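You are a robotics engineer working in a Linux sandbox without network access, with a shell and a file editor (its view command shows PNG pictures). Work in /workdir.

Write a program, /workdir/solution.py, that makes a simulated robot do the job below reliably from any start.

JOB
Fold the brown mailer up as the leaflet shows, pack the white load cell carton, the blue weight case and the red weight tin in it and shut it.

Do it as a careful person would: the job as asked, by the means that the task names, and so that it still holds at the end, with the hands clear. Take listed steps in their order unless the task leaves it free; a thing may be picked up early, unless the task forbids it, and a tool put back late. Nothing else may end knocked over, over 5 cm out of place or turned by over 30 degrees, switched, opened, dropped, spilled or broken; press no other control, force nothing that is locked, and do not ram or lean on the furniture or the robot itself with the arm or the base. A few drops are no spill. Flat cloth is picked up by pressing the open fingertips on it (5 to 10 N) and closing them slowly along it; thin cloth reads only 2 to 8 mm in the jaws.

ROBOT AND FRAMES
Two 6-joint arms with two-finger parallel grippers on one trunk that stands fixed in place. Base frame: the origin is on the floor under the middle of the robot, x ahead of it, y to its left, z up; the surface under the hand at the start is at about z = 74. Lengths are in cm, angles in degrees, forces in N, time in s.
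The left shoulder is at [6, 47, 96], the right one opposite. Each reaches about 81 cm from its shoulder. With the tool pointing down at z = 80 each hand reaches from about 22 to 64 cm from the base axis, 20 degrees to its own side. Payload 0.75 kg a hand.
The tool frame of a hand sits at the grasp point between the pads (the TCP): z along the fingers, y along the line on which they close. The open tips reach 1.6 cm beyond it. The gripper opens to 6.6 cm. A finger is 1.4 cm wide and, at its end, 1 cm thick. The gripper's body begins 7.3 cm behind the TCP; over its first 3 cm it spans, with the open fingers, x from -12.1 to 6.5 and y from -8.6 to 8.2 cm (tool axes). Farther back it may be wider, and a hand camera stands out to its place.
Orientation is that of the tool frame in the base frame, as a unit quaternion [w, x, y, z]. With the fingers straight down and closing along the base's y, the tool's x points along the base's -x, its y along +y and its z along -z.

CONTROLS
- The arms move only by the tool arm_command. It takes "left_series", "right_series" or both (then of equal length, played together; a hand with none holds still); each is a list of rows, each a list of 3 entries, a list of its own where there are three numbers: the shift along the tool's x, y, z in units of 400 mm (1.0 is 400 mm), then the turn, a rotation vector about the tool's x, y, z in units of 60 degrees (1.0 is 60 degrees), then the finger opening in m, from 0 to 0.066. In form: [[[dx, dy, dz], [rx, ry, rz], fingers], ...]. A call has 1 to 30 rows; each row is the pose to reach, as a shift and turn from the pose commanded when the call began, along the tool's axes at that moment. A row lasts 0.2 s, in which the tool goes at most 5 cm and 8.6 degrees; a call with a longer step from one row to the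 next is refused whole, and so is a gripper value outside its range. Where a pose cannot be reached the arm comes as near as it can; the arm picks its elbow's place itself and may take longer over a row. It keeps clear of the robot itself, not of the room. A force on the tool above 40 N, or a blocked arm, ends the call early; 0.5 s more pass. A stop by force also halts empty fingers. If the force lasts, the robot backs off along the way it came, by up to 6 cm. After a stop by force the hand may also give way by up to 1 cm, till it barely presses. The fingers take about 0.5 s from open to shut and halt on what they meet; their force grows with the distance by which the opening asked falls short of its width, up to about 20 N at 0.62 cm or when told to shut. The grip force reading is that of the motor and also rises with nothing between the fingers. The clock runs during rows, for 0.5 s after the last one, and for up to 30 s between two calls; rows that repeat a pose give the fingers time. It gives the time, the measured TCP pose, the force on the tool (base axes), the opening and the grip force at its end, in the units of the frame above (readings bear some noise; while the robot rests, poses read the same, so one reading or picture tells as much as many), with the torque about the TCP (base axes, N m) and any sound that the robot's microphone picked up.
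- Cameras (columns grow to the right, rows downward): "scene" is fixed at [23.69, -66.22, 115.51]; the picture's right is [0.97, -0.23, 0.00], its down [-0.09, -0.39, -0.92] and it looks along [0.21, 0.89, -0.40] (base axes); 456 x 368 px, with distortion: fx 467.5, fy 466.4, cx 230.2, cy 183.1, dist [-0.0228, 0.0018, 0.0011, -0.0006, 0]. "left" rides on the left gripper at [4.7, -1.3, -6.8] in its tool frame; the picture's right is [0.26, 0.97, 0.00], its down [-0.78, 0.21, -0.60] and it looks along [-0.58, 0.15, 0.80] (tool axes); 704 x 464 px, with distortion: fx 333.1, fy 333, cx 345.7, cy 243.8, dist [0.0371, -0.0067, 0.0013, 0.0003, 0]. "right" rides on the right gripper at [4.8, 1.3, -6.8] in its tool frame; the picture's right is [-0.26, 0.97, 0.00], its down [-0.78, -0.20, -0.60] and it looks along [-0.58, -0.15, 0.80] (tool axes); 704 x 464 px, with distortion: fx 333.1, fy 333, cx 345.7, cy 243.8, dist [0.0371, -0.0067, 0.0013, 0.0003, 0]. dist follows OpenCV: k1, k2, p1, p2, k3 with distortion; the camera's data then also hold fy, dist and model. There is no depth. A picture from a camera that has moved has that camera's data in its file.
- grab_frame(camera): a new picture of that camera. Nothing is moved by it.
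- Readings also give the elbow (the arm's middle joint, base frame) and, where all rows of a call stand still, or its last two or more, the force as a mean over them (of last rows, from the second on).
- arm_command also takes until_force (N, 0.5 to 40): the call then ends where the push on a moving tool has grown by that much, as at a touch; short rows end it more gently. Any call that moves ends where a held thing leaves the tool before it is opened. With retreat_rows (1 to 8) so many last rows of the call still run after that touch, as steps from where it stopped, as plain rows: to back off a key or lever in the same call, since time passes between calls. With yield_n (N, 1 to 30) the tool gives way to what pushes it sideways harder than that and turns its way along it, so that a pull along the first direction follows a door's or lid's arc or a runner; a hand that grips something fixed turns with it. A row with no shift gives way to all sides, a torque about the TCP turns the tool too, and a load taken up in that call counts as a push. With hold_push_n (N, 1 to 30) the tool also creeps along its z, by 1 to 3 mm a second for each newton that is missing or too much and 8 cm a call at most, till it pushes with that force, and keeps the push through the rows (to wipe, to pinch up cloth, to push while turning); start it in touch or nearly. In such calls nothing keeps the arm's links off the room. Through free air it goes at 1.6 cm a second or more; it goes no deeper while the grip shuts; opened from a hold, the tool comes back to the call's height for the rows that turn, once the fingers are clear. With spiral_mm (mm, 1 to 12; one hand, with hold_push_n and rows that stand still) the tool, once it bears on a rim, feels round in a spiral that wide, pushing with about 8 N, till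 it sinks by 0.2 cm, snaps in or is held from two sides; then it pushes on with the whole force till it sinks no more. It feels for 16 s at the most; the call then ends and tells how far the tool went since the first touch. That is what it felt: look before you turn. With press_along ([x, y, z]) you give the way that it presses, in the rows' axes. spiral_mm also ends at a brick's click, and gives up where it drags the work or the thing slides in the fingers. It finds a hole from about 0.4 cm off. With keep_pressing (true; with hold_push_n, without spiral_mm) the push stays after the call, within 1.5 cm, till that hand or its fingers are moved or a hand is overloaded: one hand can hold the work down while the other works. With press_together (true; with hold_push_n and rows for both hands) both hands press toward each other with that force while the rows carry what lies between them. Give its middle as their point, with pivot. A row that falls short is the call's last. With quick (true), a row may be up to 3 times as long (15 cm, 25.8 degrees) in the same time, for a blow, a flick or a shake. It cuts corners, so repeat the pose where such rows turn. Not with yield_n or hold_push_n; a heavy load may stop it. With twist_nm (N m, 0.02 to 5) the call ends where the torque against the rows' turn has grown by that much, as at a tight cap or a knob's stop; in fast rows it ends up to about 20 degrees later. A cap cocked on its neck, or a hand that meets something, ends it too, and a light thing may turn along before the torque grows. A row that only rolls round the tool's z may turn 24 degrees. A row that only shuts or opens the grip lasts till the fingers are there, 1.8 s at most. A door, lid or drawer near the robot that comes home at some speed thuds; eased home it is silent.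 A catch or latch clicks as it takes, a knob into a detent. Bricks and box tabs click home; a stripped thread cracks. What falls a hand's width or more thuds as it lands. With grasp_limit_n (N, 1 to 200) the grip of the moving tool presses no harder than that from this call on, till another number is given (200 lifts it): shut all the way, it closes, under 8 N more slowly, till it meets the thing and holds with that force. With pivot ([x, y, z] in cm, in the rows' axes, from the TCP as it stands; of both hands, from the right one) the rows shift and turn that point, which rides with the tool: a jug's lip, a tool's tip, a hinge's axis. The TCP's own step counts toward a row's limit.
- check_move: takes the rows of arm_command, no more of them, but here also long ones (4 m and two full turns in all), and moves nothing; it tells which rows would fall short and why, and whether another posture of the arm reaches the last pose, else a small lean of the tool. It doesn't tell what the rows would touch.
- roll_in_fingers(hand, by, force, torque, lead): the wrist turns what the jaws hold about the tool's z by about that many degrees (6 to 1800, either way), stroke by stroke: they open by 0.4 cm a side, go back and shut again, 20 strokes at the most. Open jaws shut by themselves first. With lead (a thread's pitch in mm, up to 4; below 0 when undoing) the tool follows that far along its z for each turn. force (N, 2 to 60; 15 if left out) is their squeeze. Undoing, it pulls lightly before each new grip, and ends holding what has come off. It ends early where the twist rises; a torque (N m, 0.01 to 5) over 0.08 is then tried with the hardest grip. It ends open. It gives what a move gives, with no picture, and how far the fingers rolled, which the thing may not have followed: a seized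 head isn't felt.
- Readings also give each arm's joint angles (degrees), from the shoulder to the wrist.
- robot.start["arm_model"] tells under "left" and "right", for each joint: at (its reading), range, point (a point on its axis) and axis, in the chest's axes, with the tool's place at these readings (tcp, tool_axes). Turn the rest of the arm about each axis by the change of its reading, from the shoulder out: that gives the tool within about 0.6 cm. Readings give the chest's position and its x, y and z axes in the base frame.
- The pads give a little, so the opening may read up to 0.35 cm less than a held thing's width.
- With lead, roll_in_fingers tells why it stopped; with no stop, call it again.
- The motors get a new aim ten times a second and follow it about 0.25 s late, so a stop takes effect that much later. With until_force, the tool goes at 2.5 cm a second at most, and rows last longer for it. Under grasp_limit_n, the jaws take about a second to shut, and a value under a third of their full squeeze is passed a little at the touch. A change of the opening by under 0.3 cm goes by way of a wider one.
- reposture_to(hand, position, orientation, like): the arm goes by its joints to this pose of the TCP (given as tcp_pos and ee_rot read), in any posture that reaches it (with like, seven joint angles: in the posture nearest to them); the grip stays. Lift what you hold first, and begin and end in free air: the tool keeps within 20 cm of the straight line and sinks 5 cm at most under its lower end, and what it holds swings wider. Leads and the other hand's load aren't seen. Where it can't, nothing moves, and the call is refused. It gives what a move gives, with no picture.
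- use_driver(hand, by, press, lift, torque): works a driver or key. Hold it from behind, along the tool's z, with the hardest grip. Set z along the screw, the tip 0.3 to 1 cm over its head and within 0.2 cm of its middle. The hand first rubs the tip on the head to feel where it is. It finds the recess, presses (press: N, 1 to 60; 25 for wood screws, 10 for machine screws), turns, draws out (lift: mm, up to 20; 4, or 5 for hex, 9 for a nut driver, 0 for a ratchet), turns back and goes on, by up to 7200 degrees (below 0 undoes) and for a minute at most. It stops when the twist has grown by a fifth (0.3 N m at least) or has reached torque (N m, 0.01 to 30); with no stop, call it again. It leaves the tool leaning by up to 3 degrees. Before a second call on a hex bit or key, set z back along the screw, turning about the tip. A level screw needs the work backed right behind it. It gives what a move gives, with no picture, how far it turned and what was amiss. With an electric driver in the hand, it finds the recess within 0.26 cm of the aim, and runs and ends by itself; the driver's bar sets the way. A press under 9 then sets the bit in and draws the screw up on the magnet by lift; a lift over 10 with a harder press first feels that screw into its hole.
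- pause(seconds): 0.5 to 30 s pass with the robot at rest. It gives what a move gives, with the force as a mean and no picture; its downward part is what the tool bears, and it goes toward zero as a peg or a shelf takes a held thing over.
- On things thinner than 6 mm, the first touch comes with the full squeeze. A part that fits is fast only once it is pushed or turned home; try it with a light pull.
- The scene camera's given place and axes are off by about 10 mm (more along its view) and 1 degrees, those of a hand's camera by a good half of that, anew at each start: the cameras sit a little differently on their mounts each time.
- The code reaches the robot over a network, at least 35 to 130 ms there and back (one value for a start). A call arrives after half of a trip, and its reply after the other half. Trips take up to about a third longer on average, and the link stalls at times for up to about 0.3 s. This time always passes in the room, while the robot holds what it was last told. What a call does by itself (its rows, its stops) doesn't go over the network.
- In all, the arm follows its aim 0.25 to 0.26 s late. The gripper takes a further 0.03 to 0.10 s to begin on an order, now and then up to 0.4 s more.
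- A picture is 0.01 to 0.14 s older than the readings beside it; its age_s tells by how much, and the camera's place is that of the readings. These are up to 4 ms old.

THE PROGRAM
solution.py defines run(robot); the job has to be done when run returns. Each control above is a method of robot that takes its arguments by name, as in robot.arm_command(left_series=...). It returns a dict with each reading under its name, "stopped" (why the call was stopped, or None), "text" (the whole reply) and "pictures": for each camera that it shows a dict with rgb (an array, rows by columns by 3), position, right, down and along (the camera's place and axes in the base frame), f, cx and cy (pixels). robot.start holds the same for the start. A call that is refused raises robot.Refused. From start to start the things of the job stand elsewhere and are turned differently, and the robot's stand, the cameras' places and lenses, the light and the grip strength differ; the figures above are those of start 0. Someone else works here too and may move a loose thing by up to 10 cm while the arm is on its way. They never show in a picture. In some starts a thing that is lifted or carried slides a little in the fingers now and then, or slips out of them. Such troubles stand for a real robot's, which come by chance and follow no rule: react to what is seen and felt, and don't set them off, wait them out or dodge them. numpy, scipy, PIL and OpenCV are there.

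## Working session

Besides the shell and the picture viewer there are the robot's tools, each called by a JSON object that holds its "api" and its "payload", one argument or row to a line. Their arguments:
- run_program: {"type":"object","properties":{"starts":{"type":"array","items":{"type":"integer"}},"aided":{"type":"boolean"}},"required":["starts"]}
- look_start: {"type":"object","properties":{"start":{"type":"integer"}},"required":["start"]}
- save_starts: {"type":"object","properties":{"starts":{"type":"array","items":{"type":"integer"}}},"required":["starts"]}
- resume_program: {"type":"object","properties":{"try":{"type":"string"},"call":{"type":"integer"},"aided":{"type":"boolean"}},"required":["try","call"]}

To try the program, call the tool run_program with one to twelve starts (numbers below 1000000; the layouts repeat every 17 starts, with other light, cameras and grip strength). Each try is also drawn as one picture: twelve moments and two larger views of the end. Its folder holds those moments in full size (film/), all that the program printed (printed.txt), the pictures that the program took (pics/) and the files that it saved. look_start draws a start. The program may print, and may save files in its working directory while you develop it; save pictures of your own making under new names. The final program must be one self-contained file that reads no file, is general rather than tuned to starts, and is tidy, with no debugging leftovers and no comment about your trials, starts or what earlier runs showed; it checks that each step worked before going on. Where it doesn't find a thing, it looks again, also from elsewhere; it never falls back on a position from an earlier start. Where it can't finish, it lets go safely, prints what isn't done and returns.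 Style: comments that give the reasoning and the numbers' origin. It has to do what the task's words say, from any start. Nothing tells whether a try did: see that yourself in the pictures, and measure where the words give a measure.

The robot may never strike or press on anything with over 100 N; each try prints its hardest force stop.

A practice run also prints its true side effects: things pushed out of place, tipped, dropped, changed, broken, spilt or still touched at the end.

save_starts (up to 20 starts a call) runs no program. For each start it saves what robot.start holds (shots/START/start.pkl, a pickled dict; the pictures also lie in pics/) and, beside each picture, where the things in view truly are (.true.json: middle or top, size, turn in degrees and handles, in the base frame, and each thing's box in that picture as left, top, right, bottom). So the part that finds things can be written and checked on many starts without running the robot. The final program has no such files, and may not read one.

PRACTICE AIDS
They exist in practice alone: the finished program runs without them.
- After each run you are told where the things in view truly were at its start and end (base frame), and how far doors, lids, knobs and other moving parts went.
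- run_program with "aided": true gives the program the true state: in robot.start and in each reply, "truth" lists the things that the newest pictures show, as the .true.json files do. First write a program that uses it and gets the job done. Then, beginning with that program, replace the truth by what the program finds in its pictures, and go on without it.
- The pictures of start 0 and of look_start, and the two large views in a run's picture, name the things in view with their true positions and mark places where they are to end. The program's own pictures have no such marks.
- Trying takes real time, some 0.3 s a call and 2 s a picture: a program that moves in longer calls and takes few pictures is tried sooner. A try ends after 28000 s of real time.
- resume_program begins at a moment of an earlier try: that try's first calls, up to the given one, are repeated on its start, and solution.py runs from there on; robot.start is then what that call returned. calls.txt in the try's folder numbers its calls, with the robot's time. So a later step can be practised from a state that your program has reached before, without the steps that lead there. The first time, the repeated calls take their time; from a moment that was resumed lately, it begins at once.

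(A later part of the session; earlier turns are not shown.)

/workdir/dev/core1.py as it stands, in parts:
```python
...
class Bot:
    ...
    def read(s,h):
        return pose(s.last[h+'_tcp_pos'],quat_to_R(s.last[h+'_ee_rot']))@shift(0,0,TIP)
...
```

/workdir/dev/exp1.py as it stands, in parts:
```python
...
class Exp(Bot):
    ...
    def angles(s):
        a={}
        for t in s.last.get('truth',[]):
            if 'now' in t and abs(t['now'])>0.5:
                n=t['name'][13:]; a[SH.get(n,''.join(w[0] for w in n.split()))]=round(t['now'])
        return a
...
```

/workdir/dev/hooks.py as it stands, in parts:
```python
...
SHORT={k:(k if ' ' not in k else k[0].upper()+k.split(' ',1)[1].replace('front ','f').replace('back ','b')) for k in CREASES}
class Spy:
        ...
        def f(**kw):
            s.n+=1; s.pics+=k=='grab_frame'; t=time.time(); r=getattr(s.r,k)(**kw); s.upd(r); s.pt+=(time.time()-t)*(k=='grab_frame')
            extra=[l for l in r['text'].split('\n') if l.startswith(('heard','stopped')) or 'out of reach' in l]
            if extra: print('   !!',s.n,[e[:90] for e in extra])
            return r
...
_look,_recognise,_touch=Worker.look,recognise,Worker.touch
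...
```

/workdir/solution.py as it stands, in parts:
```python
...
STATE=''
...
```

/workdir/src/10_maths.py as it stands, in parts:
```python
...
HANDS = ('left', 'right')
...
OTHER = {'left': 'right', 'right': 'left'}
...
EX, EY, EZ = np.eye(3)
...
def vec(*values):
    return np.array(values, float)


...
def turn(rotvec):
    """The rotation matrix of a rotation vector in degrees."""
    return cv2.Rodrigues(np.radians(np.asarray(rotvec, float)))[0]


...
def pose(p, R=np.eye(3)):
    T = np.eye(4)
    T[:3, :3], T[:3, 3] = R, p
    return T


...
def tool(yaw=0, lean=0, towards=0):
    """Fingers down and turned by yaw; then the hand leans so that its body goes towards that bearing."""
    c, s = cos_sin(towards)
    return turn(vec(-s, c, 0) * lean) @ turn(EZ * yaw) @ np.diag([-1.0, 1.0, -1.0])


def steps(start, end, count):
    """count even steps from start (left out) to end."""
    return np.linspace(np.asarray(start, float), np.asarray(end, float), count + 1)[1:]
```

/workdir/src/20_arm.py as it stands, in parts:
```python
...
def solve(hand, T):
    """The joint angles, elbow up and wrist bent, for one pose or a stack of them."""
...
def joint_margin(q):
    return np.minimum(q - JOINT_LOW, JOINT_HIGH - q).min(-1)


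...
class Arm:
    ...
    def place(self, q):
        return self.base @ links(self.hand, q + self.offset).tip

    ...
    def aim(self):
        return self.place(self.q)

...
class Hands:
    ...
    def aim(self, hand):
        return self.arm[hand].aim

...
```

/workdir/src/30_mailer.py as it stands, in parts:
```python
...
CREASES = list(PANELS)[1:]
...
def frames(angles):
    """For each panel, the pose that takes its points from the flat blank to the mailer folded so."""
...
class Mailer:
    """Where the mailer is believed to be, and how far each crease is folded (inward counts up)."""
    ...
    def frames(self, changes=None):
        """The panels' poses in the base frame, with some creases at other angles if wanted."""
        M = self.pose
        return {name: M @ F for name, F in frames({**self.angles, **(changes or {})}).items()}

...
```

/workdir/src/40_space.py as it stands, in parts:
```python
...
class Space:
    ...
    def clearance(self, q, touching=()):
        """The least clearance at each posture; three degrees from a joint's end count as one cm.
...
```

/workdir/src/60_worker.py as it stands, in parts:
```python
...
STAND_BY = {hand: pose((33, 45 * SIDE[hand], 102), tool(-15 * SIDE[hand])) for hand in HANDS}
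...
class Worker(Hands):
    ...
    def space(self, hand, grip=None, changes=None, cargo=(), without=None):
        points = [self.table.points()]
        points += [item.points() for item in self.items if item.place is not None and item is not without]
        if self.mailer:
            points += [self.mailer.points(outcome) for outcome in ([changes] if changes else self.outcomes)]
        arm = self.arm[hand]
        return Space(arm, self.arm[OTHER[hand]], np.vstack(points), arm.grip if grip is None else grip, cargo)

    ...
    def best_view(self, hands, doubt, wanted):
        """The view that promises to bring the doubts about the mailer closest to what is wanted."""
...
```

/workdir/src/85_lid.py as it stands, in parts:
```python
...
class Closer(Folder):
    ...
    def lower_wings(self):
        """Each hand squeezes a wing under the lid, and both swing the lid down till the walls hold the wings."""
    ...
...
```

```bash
                return Row(astride(F, EY * s, EX, grip, roll, tilt, inset, np.sign(variant)), grip, -force * s * F[:3, 1])
            return self.best_variant(hand, row, (35, -35, 45, -45, 55, -55), course)

        def key(wing, lid, slack, force):
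            return lid, *squeeze(wing, 3.3, 62, slack), 62, slack, force

        start, inset = self.mailer.angles['lid'], squeeze(118, 3.3, 62, 0)[0]
        loose = key(min(self.mailer.angles[name] for name in WINGS) - 7, start, 0.5, 0)
        course = [np.subtract(loose, (0, 2.5, 0, 0, 0, 0)), loose, key(80, start, 0.4, 1.5), key(100, start, 0.2, 1.5),
                  *[key(118, max(start, lid), 0, 1.5) for lid in (start + 2, 25, 45, 66)], (66, inset, 4.3, 28, 0, 0)]
        self.stand_by(*HANDS)
        rows_of = {}
        for hand in HANDS:
            rows_of[hand] = rows(hand)
            self.fly(hand, *rows_of[hand](*course[0])[:2])
        self.outcomes = [{'lid': 46, **dict.fromkeys(WINGS, 87)}, {'lid': 20, **dict.fromkeys(WINGS, 72)}]
        self.follow(rows_of, course)
        self.move('right', shift(0, -8, 6) @ self.aim('right'))
        # Held down for a while, the lid's crease sets far enough for the wings to stay between the walls.
        down = [(lid, inset, 4.3, roll, 0, 0) for lid, roll in ((66, 28), (70, 8), (80, 3), (52, 3), (40, 3))]
        self.follow({'left': rows_of['left']}, down[:3], 10)
        self.wait(30)
        self.follow({'left': rows_of['left']}, down[2:], 10)
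        self.move('left', shift(0, 3, 4) @ self.aim('left'))

    def shut(self):
        """The left hand backs the box up; the right squeezes the tuck flap under the lid and steers it in."""
        def row(lid, inset, grip, roll, slack, force, press, variant):
            F = self.mailer.frames({'lid': lid})['lid'] @ shift(22.35, -1.5, CARD / 2 - slack)
            return Row(astride(F, EX, -EY, grip, roll, abs(variant), inset, np.sign(variant)), grip,
                       -force * F[:3, 0] - press * EZ)

        def key(tuck, lid, slack, force):
            return max(lid, start), *squeeze(tuck, 3, 55, slack), 55, slack, force, 0

        self.stand_by('right')
        wall = turn(EY * (90 - self.mailer.angles['back']))
        T = self.mailer.at(vec(5.8, -1.2, 0) + wall @ vec(0.64, 0, 3.2), wall @ turn(EX * -33) @ tool(0, 24, 0))
        self.fly('left', shift(2, 0, 3) @ T, 6)
        self.move('left', shift(0.6, 0, 0) @ T, pace=1, free=True)
        self.move('left', T, pace=0.3, rest=1)
        start, inset = self.mailer.angles['lid'], squeeze(108, 3, 55, 0)[0]
        loose = key(self.mailer.angles['tuck'] - 11, start, 0.6, 0)
        course = [np.subtract(loose, (0, 2.5, 0, 0, 0, 0, 0)), loose, key(80, 48, 0.4, 2.5), key(100, 48, 0.2, 2.5),
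                  key(112, 50, 0, 2.5), key(110, 62, 0, 2.5), key(108, 74, 0, 2.5),
                  (78, inset, 4.3, 25, 0, 0, 1), (86, inset, 4.3, -5, 0, 0, 2), (94, inset, 4.3, -8, 0, 0, 6)]
        right = self.best_variant('right', row, (17, 10, 24, -17, -10, -24), course)
        self.fly('right', *right(*course[0])[:2])
        self.outcomes = [{'lid': 95, 'tuck': 83}, {'lid': 70, 'tuck': 72}, {'lid': 46, 'tuck': 72}]
        self.follow({'right': right}, course)
        self.wait(DWELL)
        self.rise('right', 6, 0.5)
        self.move('left', shift(2, 0, 4) @ self.aim('left'))
E
cat > src/90_job.py <<'E'


# ---------------------------------------------------------------------------------------------- the job

class Job(Closer):
    """The steps in the leaflet's order, each tried until the pictures show that it worked."""

    def pursue(self, aim, done, action, check, tries=4):
        """Act and check until done() holds; after a snag the hands draw back first."""
        for _ in range(tries):
            if done():
                return
            for part in (action, check):
                try:
                    part()
                except Snag as snag:
                    print(f'While trying to {aim}: {snag}.')
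                    self.draw_back()
        if not done():
            raise GiveUp(f'could not {aim}')

    def fold(self, aim, limits, action, *also):
        """Pursue a step that is done when the creases have been seen at these angles at least."""
        self.pursue(aim, lambda: self.outcomes == [{}] and all(self.mailer.angles[name] >= least for name, least in limits.items()),
                    lambda: self.outcomes == [{}] and action(), lambda: self.look(*limits, *also))

    def draw_back(self):
        """Let go of the card and leave it the way the fingers point, which is the way they came."""
        for hand in sorted(HANDS, key=lambda hand: bool(self.held) and self.held.hand == hand):
            for _ in range(3):
                try:
                    if self.space(hand).clearance(self.arm[hand].q)[0] < 2:
                        self.jaws(hand, self.width(hand) + 1.2 * (self.width(hand) > 0.08))
                        self.move(hand, shift(0, 0, 3) @ self.aim(hand) @ shift(0, 0, -4), pace=1)
                except Snag:
                    self.arm[hand].bias *= 0
        self.held = None

    def lies_at(self, place, distance, angle):
        return np.linalg.norm(self.mailer.place[:2] - place[:2]) < distance and abs(wrap(self.mailer.place[2] - place[2])) < angle

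    def swept(self):
        """Points of the table that the blank and the fingers will pass over."""
        now, swing = self.mailer.place, wrap(-self.mailer.place[2])
        pivot = apply(flat_pose(*WORK), BLANK_CENTRE)
        turning = [np.r_[(pivot - turn(EZ * heading) @ BLANK_CENTRE)[:2], heading] for heading in now[2] + np.linspace(0, swing, 14)]
        rim = np.vstack([PANEL_POINTS[name] for name in PANELS])[::3]
        standing = rim[rim[:, 0] < 11.5]  # the lid is in the air by the time the blank is at FOLD
        fingers = cover(np.array([(-2.5, -23), (2.5, -23), (2.5, 23), (-2.5, 23)]), [0])
        return np.vstack([apply(flat_pose(*place), rim) for place in [now, *steps(now, turning[0], 12), *turning]]
                         + [apply(flat_pose(*place), standing) for place in steps(WORK, FOLD, 3)]
                         + [apply(flat_pose(*FOLD), fingers), apply(flat_pose(*PACK), rim[abs(rim).max(1) < 12])])

    def make_room(self):
        swept = self.swept()
        barred = cKDTree(swept[:, :2])
        for item in sorted(self.items, key=lambda item: item.width):
            self.pursue(f'move the {item.name} aside',
                        lambda: item.place is not None and barred.query(item.points()[:, :2])[0].min() > 1,
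                        lambda: item.place is not None and self.park(item, swept), lambda: self.find(item), 6)

    def place_blank(self):
        self.pursue('slide the blank into place', lambda: self.lies_at(WORK, 1, 3.5), lambda: self.tow(WORK), self.look, 12)

    def back_wall(self):
        def action():
            if self.mailer.angles['back'] < 25:
                self.place_blank()
                self.fold('lift the wing', {'left wing': 28}, self.lift_wing)
            self.raise_back()
        self.fold('raise the back wall', {'back': 72}, action, 'lid')

    def front_wall(self):
        self.fold('raise the front wall', {'front': 72}, self.raise_front)

    def ears(self):
        for name in EAR_PUSHES:
            self.fold(f'fold in the {name}', {name: 65}, lambda: self.fold_ear(name))

    def sides(self):
        for hand in ('right', 'left'):
            self.fold(f'lock the {hand} wall', {f'{hand} outer': 80, f'{hand} top': 55, f'{hand} inner': 75},
                      lambda: self.roll_side(hand))
            self.mailer.angles.update({f'{hand} outer': 90, f'{hand} top': 81, f'{hand} inner': 99,
                                       f'{hand} front ear': 90, f'{hand} back ear': 90})
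            self.slack.update({name: 0.5 for name in CREASES if name.startswith(hand) and 'wing' not in name})

    def place_box(self):
        self.pursue('move the box', lambda: self.lies_at(PACK, 1.2, 5), lambda: self.drag(PACK), lambda: self.look('lid'))

    def pack_all(self):
        for item in self.items:
            def check():
                self.find(item)
                self.look()
            self.pursue(f'pack the {item.name}', lambda: self.packed(item),
                        lambda: item.place is not None and self.pack(item), check, 7)

    def lid_flaps(self):
        self.place_box()
        self.look('lid', 'tuck')
        self.fold('crease the tuck flap', {'tuck': 60}, self.crease_tuck, 'lid', 'right wing')
        self.fold('crease the right wing', {'right wing': 60}, lambda: self.crease_wing('right'), 'lid', 'left wing')
        self.fold('crease the left wing', {'left wing': 60, 'lid': -12},
                  lambda: self.crease_wing('left', [(70, 26, DWELL), (70, 8, 0)]))

    def wings(self):
        self.fold('get the wings into the box', {'lid': 36}, self.lower_wings, 'tuck')

    def close(self):
        self.fold('shut the lid', {'lid': 88}, self.shut)
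        self.stand_by(*HANDS)
E
cat >> dev/hooks.py <<'E'
STAGES='survey make_room place_blank regauge back_wall front_wall ears sides place_box pack_all lid_flaps wings close'.split()
Job.regauge=lambda w: w.gauge(4)
_carry=Job.carry
def carry(w,item,hand,grip,target):
    print(f'   carry {item.colour} {hand} lean {grip.lean} w {grip.width}',item.place.round(1),'->',target[:2,3].round(1),round(heading_of(target))); _carry(w,item,hand,grip,target)
Job.carry=carry
_find=Job.find
def find(w,item): _find(w,item); print('   found',items_line(w).split(item.colour)[1][:44])
Job.find=find
def stages(robot,first='survey',last='close',prep=None):
    w=resume(Job,robot); t=time.time()
    if prep: prep(w)
    try:
        for name in STAGES[STAGES.index(first):STAGES.index(last)+1]:
            getattr(w,name)()
            if name=='survey': print('mailer',w.mailer.place.round(2),len(w.sightings),len(w.rests),'edge',w.table.edge,items_line(w)); draw_table(w)
            ckpt(w,name)
    except Exception: print(traceback.format_exc()[-900:])
    print('real',round(time.time()-t),'pic time',round(w.robot.pt)); return w
E
python - <<'E'
p='/workdir/dev/hooks.py'; s=open(p).read()
s=s.replace("s.pics=0\n","s.pics=0; s.pt=0\n").replace("r=getattr(s.r,k)(**kw); s.upd(r)","t=time.time(); r=getattr(s.r,k)(**kw); s.upd(r); s.pt+=(time.time()-t)*(k=='grab_frame')")
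open(p,'w').write(s)
E
dev/b.sh <<'E'
def run(robot): stages(robot,last='place_blank')
E
python -m pyflakes solution.py 2>&1 | head
```

```text
python3.13: No module named pyflakes
```

```bash
cd /workdir; cat > dev/off.py <<'E'
import glob,pickle,time
exec(''.join(open(f).read() for f in sorted(glob.glob('/workdir/src/[0-9]*.py')))); STATE=''; exec(open('/workdir/dev/hooks.py').read())
class Fake:
    Refused=ValueError
    def __init__(s): s.start=pickle.load(open('/workdir/shots/4/start.pkl','rb')); s.t=0; s.n=0
    def arm_command(s,**k):
        s.n+=1; s.t+=.5+.2*max(len(v) for v in k.values()); return {**s.start,'text':'','stopped':None,'time_s':s.t}
    def pause(s,seconds): s.t+=seconds; return {**s.start,'time_s':s.t}
    def reposture_to(s,**k): return s.start
class Dry(Job):
    "kinematics only: everything works as planned"
    closed=0.3
    def joints(s,h): return s.arm[h].q
    def tip(s,h): return s.aim(h)
    def width(s,h): return s.arm[h].grip or s.closed
    def holds(s,h,g): return True
    def touch(s,h,T,f): return _touch(s,h,T,f)
    def pinch_wall(s,*a):
        s.closed=1; T=super().pinch_wall(*a); return T
    def release(s,*h): super().release(*h)
    def look(s,*n):
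        s.mailer.angles.update(s.outcomes[0]); s.outcomes=[{}]
        s.best_view([OTHER[s.held.hand]] if s.held else HANDS,np.r_[1,1,3,[12 if k in n else 1 for k in CREASES]],np.r_[.2,.2,.8,np.full(16,4.)])
    def picture(s,h): return None
    def spot(s,i,v): return True
    def find(s,i): pass
    def fly(s,h,T,grip=None,*a,**k):
        g=s.arm[h].grip if grip is None else grip; c=s.space(h,g).clearance(s.arm[h].joints(T))[0]
        if c<1.0: print('     tight fly',h,round(c,1),traceback.extract_stack()[-2].name)
        return super().fly(h,T,grip,*a,**k)
    def play(s,series,free=False):
        for h,rows in series.items():
            m=joint_margin(s.arm[h].joints(np.array([r.pose for r in rows]))).min()
            if m<2: print('     margin',h,round(m,1),[f.name for f in traceback.extract_stack()[-4:-1]])
        return super().play(series,free)
    def roomiest(s,hand,options,stages):
        room=np.min([s.space(hand,g,c).clearance(s.arm[hand].joints(np.array([p(o) for o in options])),('table','things')) for p,g,c in stages],0); print('     room',hand,room.round(1))
        return super().roomiest(hand,options,stages)
def offline(place,items=(),**ang):
    w=Dry(Fake()); w.mailer=Mailer(place); LONG={v:k for k,v in SHORT.items()}; w.mailer.angles.update({LONG[k]:v for k,v in ang.items()})
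    w.lens=np.array([[333,0,345.7],[0,333,243.8],[0,0,1]]); w.size=(704,464); w.table.solid[:]=False; w.table.mat[2:]=True; w.table.solid[:2,7:34,:35]=True
    for it,p in zip(w.items,items): it.place=vec(*p)
    for h in HANDS: w.arm[h].q=solve(h,STAND_BY[h]); w.arm[h].command=STAND_BY[h]
    return w
BOX=dict(front=84,back=84,**{s+k:90 for s in 'LR' for k in('outer','top','inner','fear','bear')})
E
cat > /tmp/d1.py <<'E'
exec(open('/workdir/dev/off.py').read())
w=offline((38,18,-9),[(43,-12,20),(31,-11,70),(55,-19,0)])
for name in STAGES[1:]:
    if name=='regauge': continue
    t=time.time(); getattr(w,name)(); print(name,w.robot.n,round(w.robot.t),'cpu',round(time.time()-t,1),w.mailer.place.round(1))
E
python /tmp/d1.py 2>&1 | tail -70
```

```text
   carry white right lean 0 w 3.4 [ 43. -12.  20.] -> [ 45.5 -21.5] 30
   carry blue right lean 0 w 4.4 [ 31. -11.  70.] -> [ 30.5 -21.5] 60
make_room 21 34 cpu 5.0 [38. 18. -9.]
place_blank 40 71 cpu 3.1 [35.8  7.   0. ]
     tight fly left -0.7 raise_back
back_wall 99 179 cpu 4.7 [41.5  6.5  0. ]
front_wall 130 244 cpu 2.4 [41.5  6.5  0. ]
     margin left 0.4 ['<lambda>', 'fold_ear', 'move']
ears 201 467 cpu 8.1 [41.5  6.5  0. ]
sides 296 598 cpu 4.9 [41.5  6.5  0. ]
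place_box 306 617 cpu 1.7 [35.3  1.5  4. ]
   carry white right lean 0 w 3.4 [ 45.5 -21.5  30. ] -> [35.2  4.7] 4
   carry blue right lean 0 w 5.6 [ 30.5 -21.5  60. ] -> [37.8 -1.1] 94
   carry red right lean 0 w 4.4 [ 55. -19.   0.] -> [32.9 -1.4] 34
pack_all 343 697 cpu 11.7 [35.3  1.5  4. ]
     room right [ 1.  -4.  -3.4]
     room right [-0.8 -2.9 -2.9 -2.9 -2.9]
     margin right -2.5 ['crease_wing', 'crease', 'move']
     room left [-5.9 -5.9 -5.1 -3.6 -2. ]
lid_flaps 379 871 cpu 8.0 [35.3  1.5  4. ]
     room left [4.3 0.2 4.2 0.2 4.2 0.2]
     room right [-1.4  4.3 -1.4  4.2 -1.4  4.2]
wings 398 948 cpu 3.7 [35.3  1.5  4. ]
     tight fly left 0.7 shut
     room right [ 0.9  0.6  1.4  0.6 -0.6  1.4]
close 417 1012 cpu 2.9 [35.3  1.5  4. ]
```

```bash
cd /workdir; cat > /tmp/d2.py <<'E'
exec(open('/workdir/dev/off.py').read())
w=offline((35.3,1.5,4),lid=-48,**BOX)
def parts(h,Ts,chs):
    out=[]
    for T,c in zip(Ts,chs):
        q=w.arm[h].joints(T); out.append((w.space(h,1,c).clearance(q,('table','things'))[0],joint_margin(q)/3,q))
    return out
def scan(h,name,grips,course,base):
    keys=[course[0]]+[k for a,b in zip(course,course[1:]) for k in steps(a,b,2)]; chs=[{**base,name:k[0],'lid':k[1]} for k in keys]
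    R=np.array([w.space(h,1,c).clearance(w.arm[h].joints(np.array([w.mailer.frames(c)[name]@G for G in grips])),('table','things')) for c in chs])
    return R.min(0),R
TG=[pose((25.8,-5.2,.15),turn(EZ*k)@tool(180,90,-90)) for k in(-10,0,5,10,15,20,30)]
WG=lambda s:[pose((17.6,s*10.5,.15),turn(-EZ*s*k)@tool(0,90,90*s)) for k in(0,5,9,12,15,19,24,30,36)]
for place in [(x,y,hd) for x in(33,36) for y in(-3,0,3) for hd in(-10,0,10)]:
    w.mailer.place=vec(*place)
    a,_=scan('right','tuck',TG,[(0,-48),(50,-48),(120,-40),(74,-44)],{})
    b,_=scan('right','right wing',WG(-1),[(0,-44),(50,-44),(120,-40),(72,-40)],{'tuck':70})
    c,_=scan('left','left wing',WG(1),[(8,-42),(50,-42),(120,-38),(72,-38)],{'tuck':70})
    d,_=scan('left','left wing',WG(1),[(72,-38),(70,26)],{'tuck':70})
    e,_=scan('right','right wing',WG(-1),[(72,-38),(70,26)],{'tuck':70})
    print(place,*[f'{x.max():5.1f}[{x.argmax()}]' for x in(a,b,c,d,e)])
w.mailer.place=vec(35.3,0,0)
print(scan('left','left wing',WG(1),[(8,-42),(50,-42),(120,-38),(72,-38),(70,0),(70,26)],{'tuck':70})[1].round(1))
for c in [{'left wing':a,'lid':l} for a,l in ((8,-42),(120,-38),(70,26))]: print([w.arm['left'].joints(w.mailer.frames(c)['left wing']@WG(1)[k]).round() for k in (2,6)])
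E
python /tmp/d2.py 2>&1 | tail -70
```

```text
(33, -3, -10)   2.0[6]   1.3[1]   2.6[2]   1.7[8]  -0.0[8]
(33, -3, 0)   2.6[6]   2.5[2]   2.0[0]   1.0[8]   1.0[8]
(33, -3, 10)   1.0[4]   2.2[3]   0.7[0]  -0.0[8]   1.6[8]
(33, 0, -10)   1.7[5]   2.1[0]   2.2[3]   1.7[8]  -0.0[8]
(33, 0, 0)   1.8[6]   2.2[3]   3.0[0]   1.0[8]   1.0[8]
(33, 0, 10)   0.9[3]   2.2[3]   3.7[0]  -0.0[8]   1.7[8]
(33, 3, -10)   1.7[5]   0.4[0]   1.7[4]   1.6[8]  -0.0[8]
(33, 3, 0)   1.7[5]   1.5[0]   3.8[0]   1.0[8]   1.0[8]
(33, 3, 10)   0.7[1]   2.0[1]   1.1[5]  -0.0[8]   1.7[8]
(36, -3, -10)   2.6[6]   1.5[4]   1.3[1]   2.7[8]   1.2[8]
(36, -3, 0)   1.7[5]   2.5[2]   0.2[0]   1.8[8]   1.8[8]
(36, -3, 10)   0.7[1]   2.2[3]  -2.9[4]   1.2[8]   1.0[8]
(36, 0, -10)   2.1[6]   0.9[4]   2.2[3]   2.0[8]   1.2[8]
(36, 0, 0)   1.4[5]   2.3[2]   2.5[0]   1.8[8]   1.8[8]
(36, 0, 10)   0.3[0]   2.6[2]   1.4[0]   1.2[8]   2.0[8]
(36, 3, -10)   1.7[5]  -2.9[0]   2.2[3]   1.0[8]   1.2[8]
(36, 3, 0)   1.3[4]  -0.8[0]   3.1[0]   1.8[8]   1.8[8]
(36, 3, 10)   0.3[0]   1.2[0]   1.3[1]   1.2[8]   2.7[8]
[[ 3.8  4.4  4.9  5.2  5.5  5.3  5.2  5.1  5. ]
 [ 5.9  5.9  5.7  5.6  5.5  5.3  5.2  5.1  5. ]
 [ 2.6  1.5  1.7  2.4  3.4  5.   5.2  5.1  5. ]
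 [ 5.9  5.9  5.7  5.6  5.5  5.3  4.9  4.2  3.5]
 [ 4.1  3.3  2.6  2.2  1.7  1.1  0.3 -2.9 -2.9]
 [ 5.9  5.9  5.7  5.5  5.1  4.6  4.   3.3  2.6]
 [ 3.9  3.2  3.4  3.9  4.7  5.3  5.2  4.9  4.2]
 [ 4.1  5.   5.7  5.6  5.3  4.3  3.9  4.6  4.3]
 [-0.3  1.6  2.6  3.1  3.6  4.2  5.1  5.   4.4]
 [-5.7 -3.8 -2.3 -1.2 -0.   1.4  2.9  3.7  4.4]
 [-5.9 -5.9 -5.9 -5.9 -5.6 -4.1 -2.2 -0.2  1.6]]
[array([-21.,  45.,  99., -99.,  69.,  94.]), array([-21.,  46.,  87., -78.,  70.,  77.])]
[array([-62.,  58.,  43.,  43.,  94., -80.]), array([-58.,  66.,  21.,  30., 106., -70.])]
[array([ -70.,   50.,  118.,  131.,   92., -164.]), array([ -72.,   40.,  122.,  124.,   74., -158.])]
```

```bash
cd /workdir; cat > /tmp/d3.py <<'E'
exec(open('/workdir/dev/off.py').read())
import io,contextlib
for place in [(x,y,hd) for x in(32,34,36,38) for y in(-1,3) for hd in(-5,3,10)]:
    f=io.StringIO()
    with contextlib.redirect_stdout(f):
        w=offline(place,lid=5,tuck=71,Lwing=70,Rwing=70,**BOX)
        try: w.lower_wings()
        except Snag as e: print(e)
        w=offline(place,lid=46,tuck=71,Lwing=87,Rwing=87,**BOX)
        try: w.shut()
        except Snag as e: print(e)
    print(place,' '.join(f.getvalue().split()).replace('room ',''))
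E
python /tmp/d3.py 2>&1 | tail -70
```

```text
(32, -1, -5) left [4.3 0. 4.2 0. 4.2 0. ] right [-1.2 3.8 -1.2 3.8 -1.2 3.8] tight fly left -3.0 shut margin left -9.0 ['shut', 'fly', 'fly'] the left hand cannot reach that far
(32, -1, 3) left [4.3 0. 4.2 0. 4.2 0. ] right [-1. 4.3 -1. 4.2 -1. 4.2] right [ 0. 0.2 -0.3 -0.9 -1.5 -0.3]
(32, -1, 10) left [ 2.4 -1.4 2.4 -1. 2.4 -0.4] right [-1. 4.3 -1. 4.2 -1. 4.2] right [0.4 0.4 0.3 0.4 0.4 0.3]
(32, 3, -5) left [ 4.3 -1.4 4.2 -1.4 4.2 -1.4] right [0.7 3.8 1.2 3.8 1.2 3.8] right [-0.2 0.1 -0.6 -1.6 -1.2 -1.3]
(32, 3, 3) left [ 4.3 -1.2 4.2 -1.2 4.2 -1.2] right [0.4 4.3 0.4 4.2 0.5 4.2] right [ 0. 0.2 -0.3 -1.5 -1. -1. ]
(32, 3, 10) left [ 2.4 -0.7 2.4 -1.1 2.4 -1.6] right [-1.1 4.3 -1.1 4.2 -1. 4.2] right [ 0.4 0.4 0.3 0.4 -0.3 0.3]
(34, -1, -5) left [ 4.3 -0.2 4.2 -0.2 4.2 -0.2] right [-0.5 4.3 -0.5 4.2 -0.5 4.2] tight fly left -3.0 shut margin left -9.0 ['shut', 'fly', 'fly'] the left hand cannot reach that far
(34, -1, 3) left [4.3 0.7 4.2 0.7 4.2 0.7] right [-0.4 4.3 -0.4 4.2 -0.4 4.2] tight fly left -0.3 shut margin left -0.8 ['shut', 'fly', 'fly'] margin left 0.0 ['<module>', 'shut', 'move'] right [ 0.9 0.5 0.9 -0.9 -0.6 -1.4] margin left 0.1 ['<module>', 'shut', 'move']
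(34, -1, 10) left [ 4.3 -0.4 4.2 0.2 4.2 0.5] right [-0.5 4.3 -0.5 4.2 -0.5 4.2] right [ 0.9 0.5 -0.1 0.9 0. -0.1]
(34, 3, -5) left [ 4.3 -1.4 4.2 -1.4 4.2 -1.4] right [1.5 4.3 1.6 4.2 1.7 4.2] tight fly left -0.4 shut margin left -1.2 ['shut', 'fly', 'fly'] margin left -0.2 ['<module>', 'shut', 'move'] right [ 0.6 0.5 0.3 -0.4 -0.6 -0.6] margin left -0.2 ['<module>', 'shut', 'move']
(34, 3, 3) left [ 4.3 -1.4 4.2 -1.4 4.2 -1.4] right [-0.6 4.3 -0.6 4.2 -0.6 4.2] right [ 0.9 0.5 0.9 -0.1 0. -0.3]
(34, 3, 10) left [ 4.3 -1.6 4.2 -1.5 4.2 -1.5] right [-1.4 4.3 -1.4 4.2 -1.4 4.2] right [ 0.9 0.5 1. -0.4 -1.5 1. ]
(36, -1, -5) left [ 4.3 -1.1 4.2 -1.1 4.2 -1.1] right [0.3 4.3 0.3 4.2 0.3 4.2] margin left -8.7 ['<module>', 'lower_wings', 'follow'] the left hand cannot reach that far tight fly left -3.0 shut margin left -9.0 ['shut', 'fly', 'fly'] the left hand cannot reach that far
(36, -1, 3) left [4.3 0.6 4.2 0.7 4.2 0.7] right [-0. 4.3 0. 4.2 0. 4.2] tight fly left -3.0 shut margin left -9.0 ['shut', 'fly', 'fly'] the left hand cannot reach that far
(36, -1, 10) left [4.3 0.7 4.2 1.3 4.2 1.4] right [-1.2 4.3 -1.2 4.2 -1.2 4.2] tight fly left 1.0 shut right [ 0.9 0.5 -0.5 -0.1 -1.3 -0.5]
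(36, 3, -5) left [ 4.3 -0.8 4.2 -0.8 4.2 -0.8] right [0.4 4.3 0.4 4.2 0.5 4.2] tight fly left -3.0 shut margin left -9.0 ['shut', 'fly', 'fly'] the left hand cannot reach that far
(36, 3, 3) left [ 4.3 -0.7 4.2 -0.7 4.2 -0.7] right [-1.5 4.3 -1.5 4.2 -1.5 4.2] right [ 0.9 0.5 1.4 0.9 -0.4 1.4]
(36, 3, 10) left [ 4.3 -0.9 4.2 -0.9 4.2 -0.9] right [-0.6 4.3 -0.6 4.2 -0.6 4.2] right [ 0.9 0.5 0.7 -1.2 -0.6 -0.8]
(38, -1, -5) left [ 4.3 -1.3 4.2 -1.3 4.2 -1.3] right [0.7 4.3 0.8 4.2 0.8 4.2] margin left -8.7 ['<module>', 'lower_wings', 'follow'] the left hand cannot reach that far tight fly left -3.0 shut margin left -9.0 ['shut', 'fly', 'fly'] the left hand cannot reach that far
(38, -1, 3) left [ 4.3 -0.4 4.2 -0.4 4.2 -0.4] right [-0.9 4.3 -0.9 4.2 -0.9 4.2] margin left -8.7 ['<module>', 'lower_wings', 'follow'] the left hand cannot reach that far tight fly left -3.0 shut margin left -9.0 ['shut', 'fly', 'fly'] the left hand cannot reach that far
(38, -1, 10) left [4.3 1.5 4.2 1.6 4.2 1.6] right [-1.3 4.3 -1.3 4.2 -1.3 4.2] tight fly left -3.0 shut margin left -9.0 ['shut', 'fly', 'fly'] the left hand cannot reach that far
(38, 3, -5) left [ 4.3 -0.6 4.2 -0.6 4.2 -0.6] right [-0.7 4.3 -0.7 4.2 -0.7 4.2] margin left -1.2 ['<module>', 'lower_wings', 'follow'] tight fly left -3.0 shut margin left -9.0 ['shut', 'fly', 'fly'] the left hand cannot reach that far
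(38, 3, 3) left [ 4.3 -0.1 4.2 -0.1 4.2 -0.1] right [-0.9 4.3 -0.8 4.2 -0.8 4.2] tight fly left -3.0 shut margin left -9.0 ['shut', 'fly', 'fly'] the left hand cannot reach that far
(38, 3, 10) left [ 4.3 -0.1 4.2 -0.1 4.2 -0.1] right [0.3 3.7 0.3 4.2 0.3 4.2] right [0.9 0.5 0.6 0.6 0.5 0.6]
```

```bash
cd /workdir; wc -l src/*.py dev/*.py
```

```text
   112 src/10_maths.py
   223 src/20_arm.py
   105 src/30_mailer.py
   102 src/40_space.py
   376 src/50_vision.py
   116 src/55_table.py
   259 src/60_worker.py
   142 src/70_carry.py
   326 src/80_fold.py
   141 src/85_lid.py
   112 src/90_job.py
    30 dev/base.py
    24 dev/carve.py
    61 dev/clr.py
    29 dev/collect.py
    80 dev/core0.py
   120 dev/core1.py
    35 dev/exp1.py
    71 dev/exp2.py
    37 dev/exp_common.py
    62 dev/fing.py
    40 dev/fing2.py
    58 dev/flat0.py
    24 dev/geo.py
    88 dev/hooks.py
    51 dev/lag.py
    30 dev/lay.py
    73 dev/lid2.py
    34 dev/lid3.py
    33 dev/lidtest.py
    13 dev/mont.py
    45 dev/off.py
    36 dev/old_60_job.py
    27 dev/rect.py
   244 dev/steps.py
    19 dev/t1.py
    37 dev/t2.py
    17 dev/t3.py
    17 dev/t4.py
    28 dev/t5.py
    16 dev/t6.py
    17 dev/t7.py
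    11 dev/t8.py
     7 dev/t9.py
    17 dev/top.py
     6 dev/tv.py
  3551 total
```

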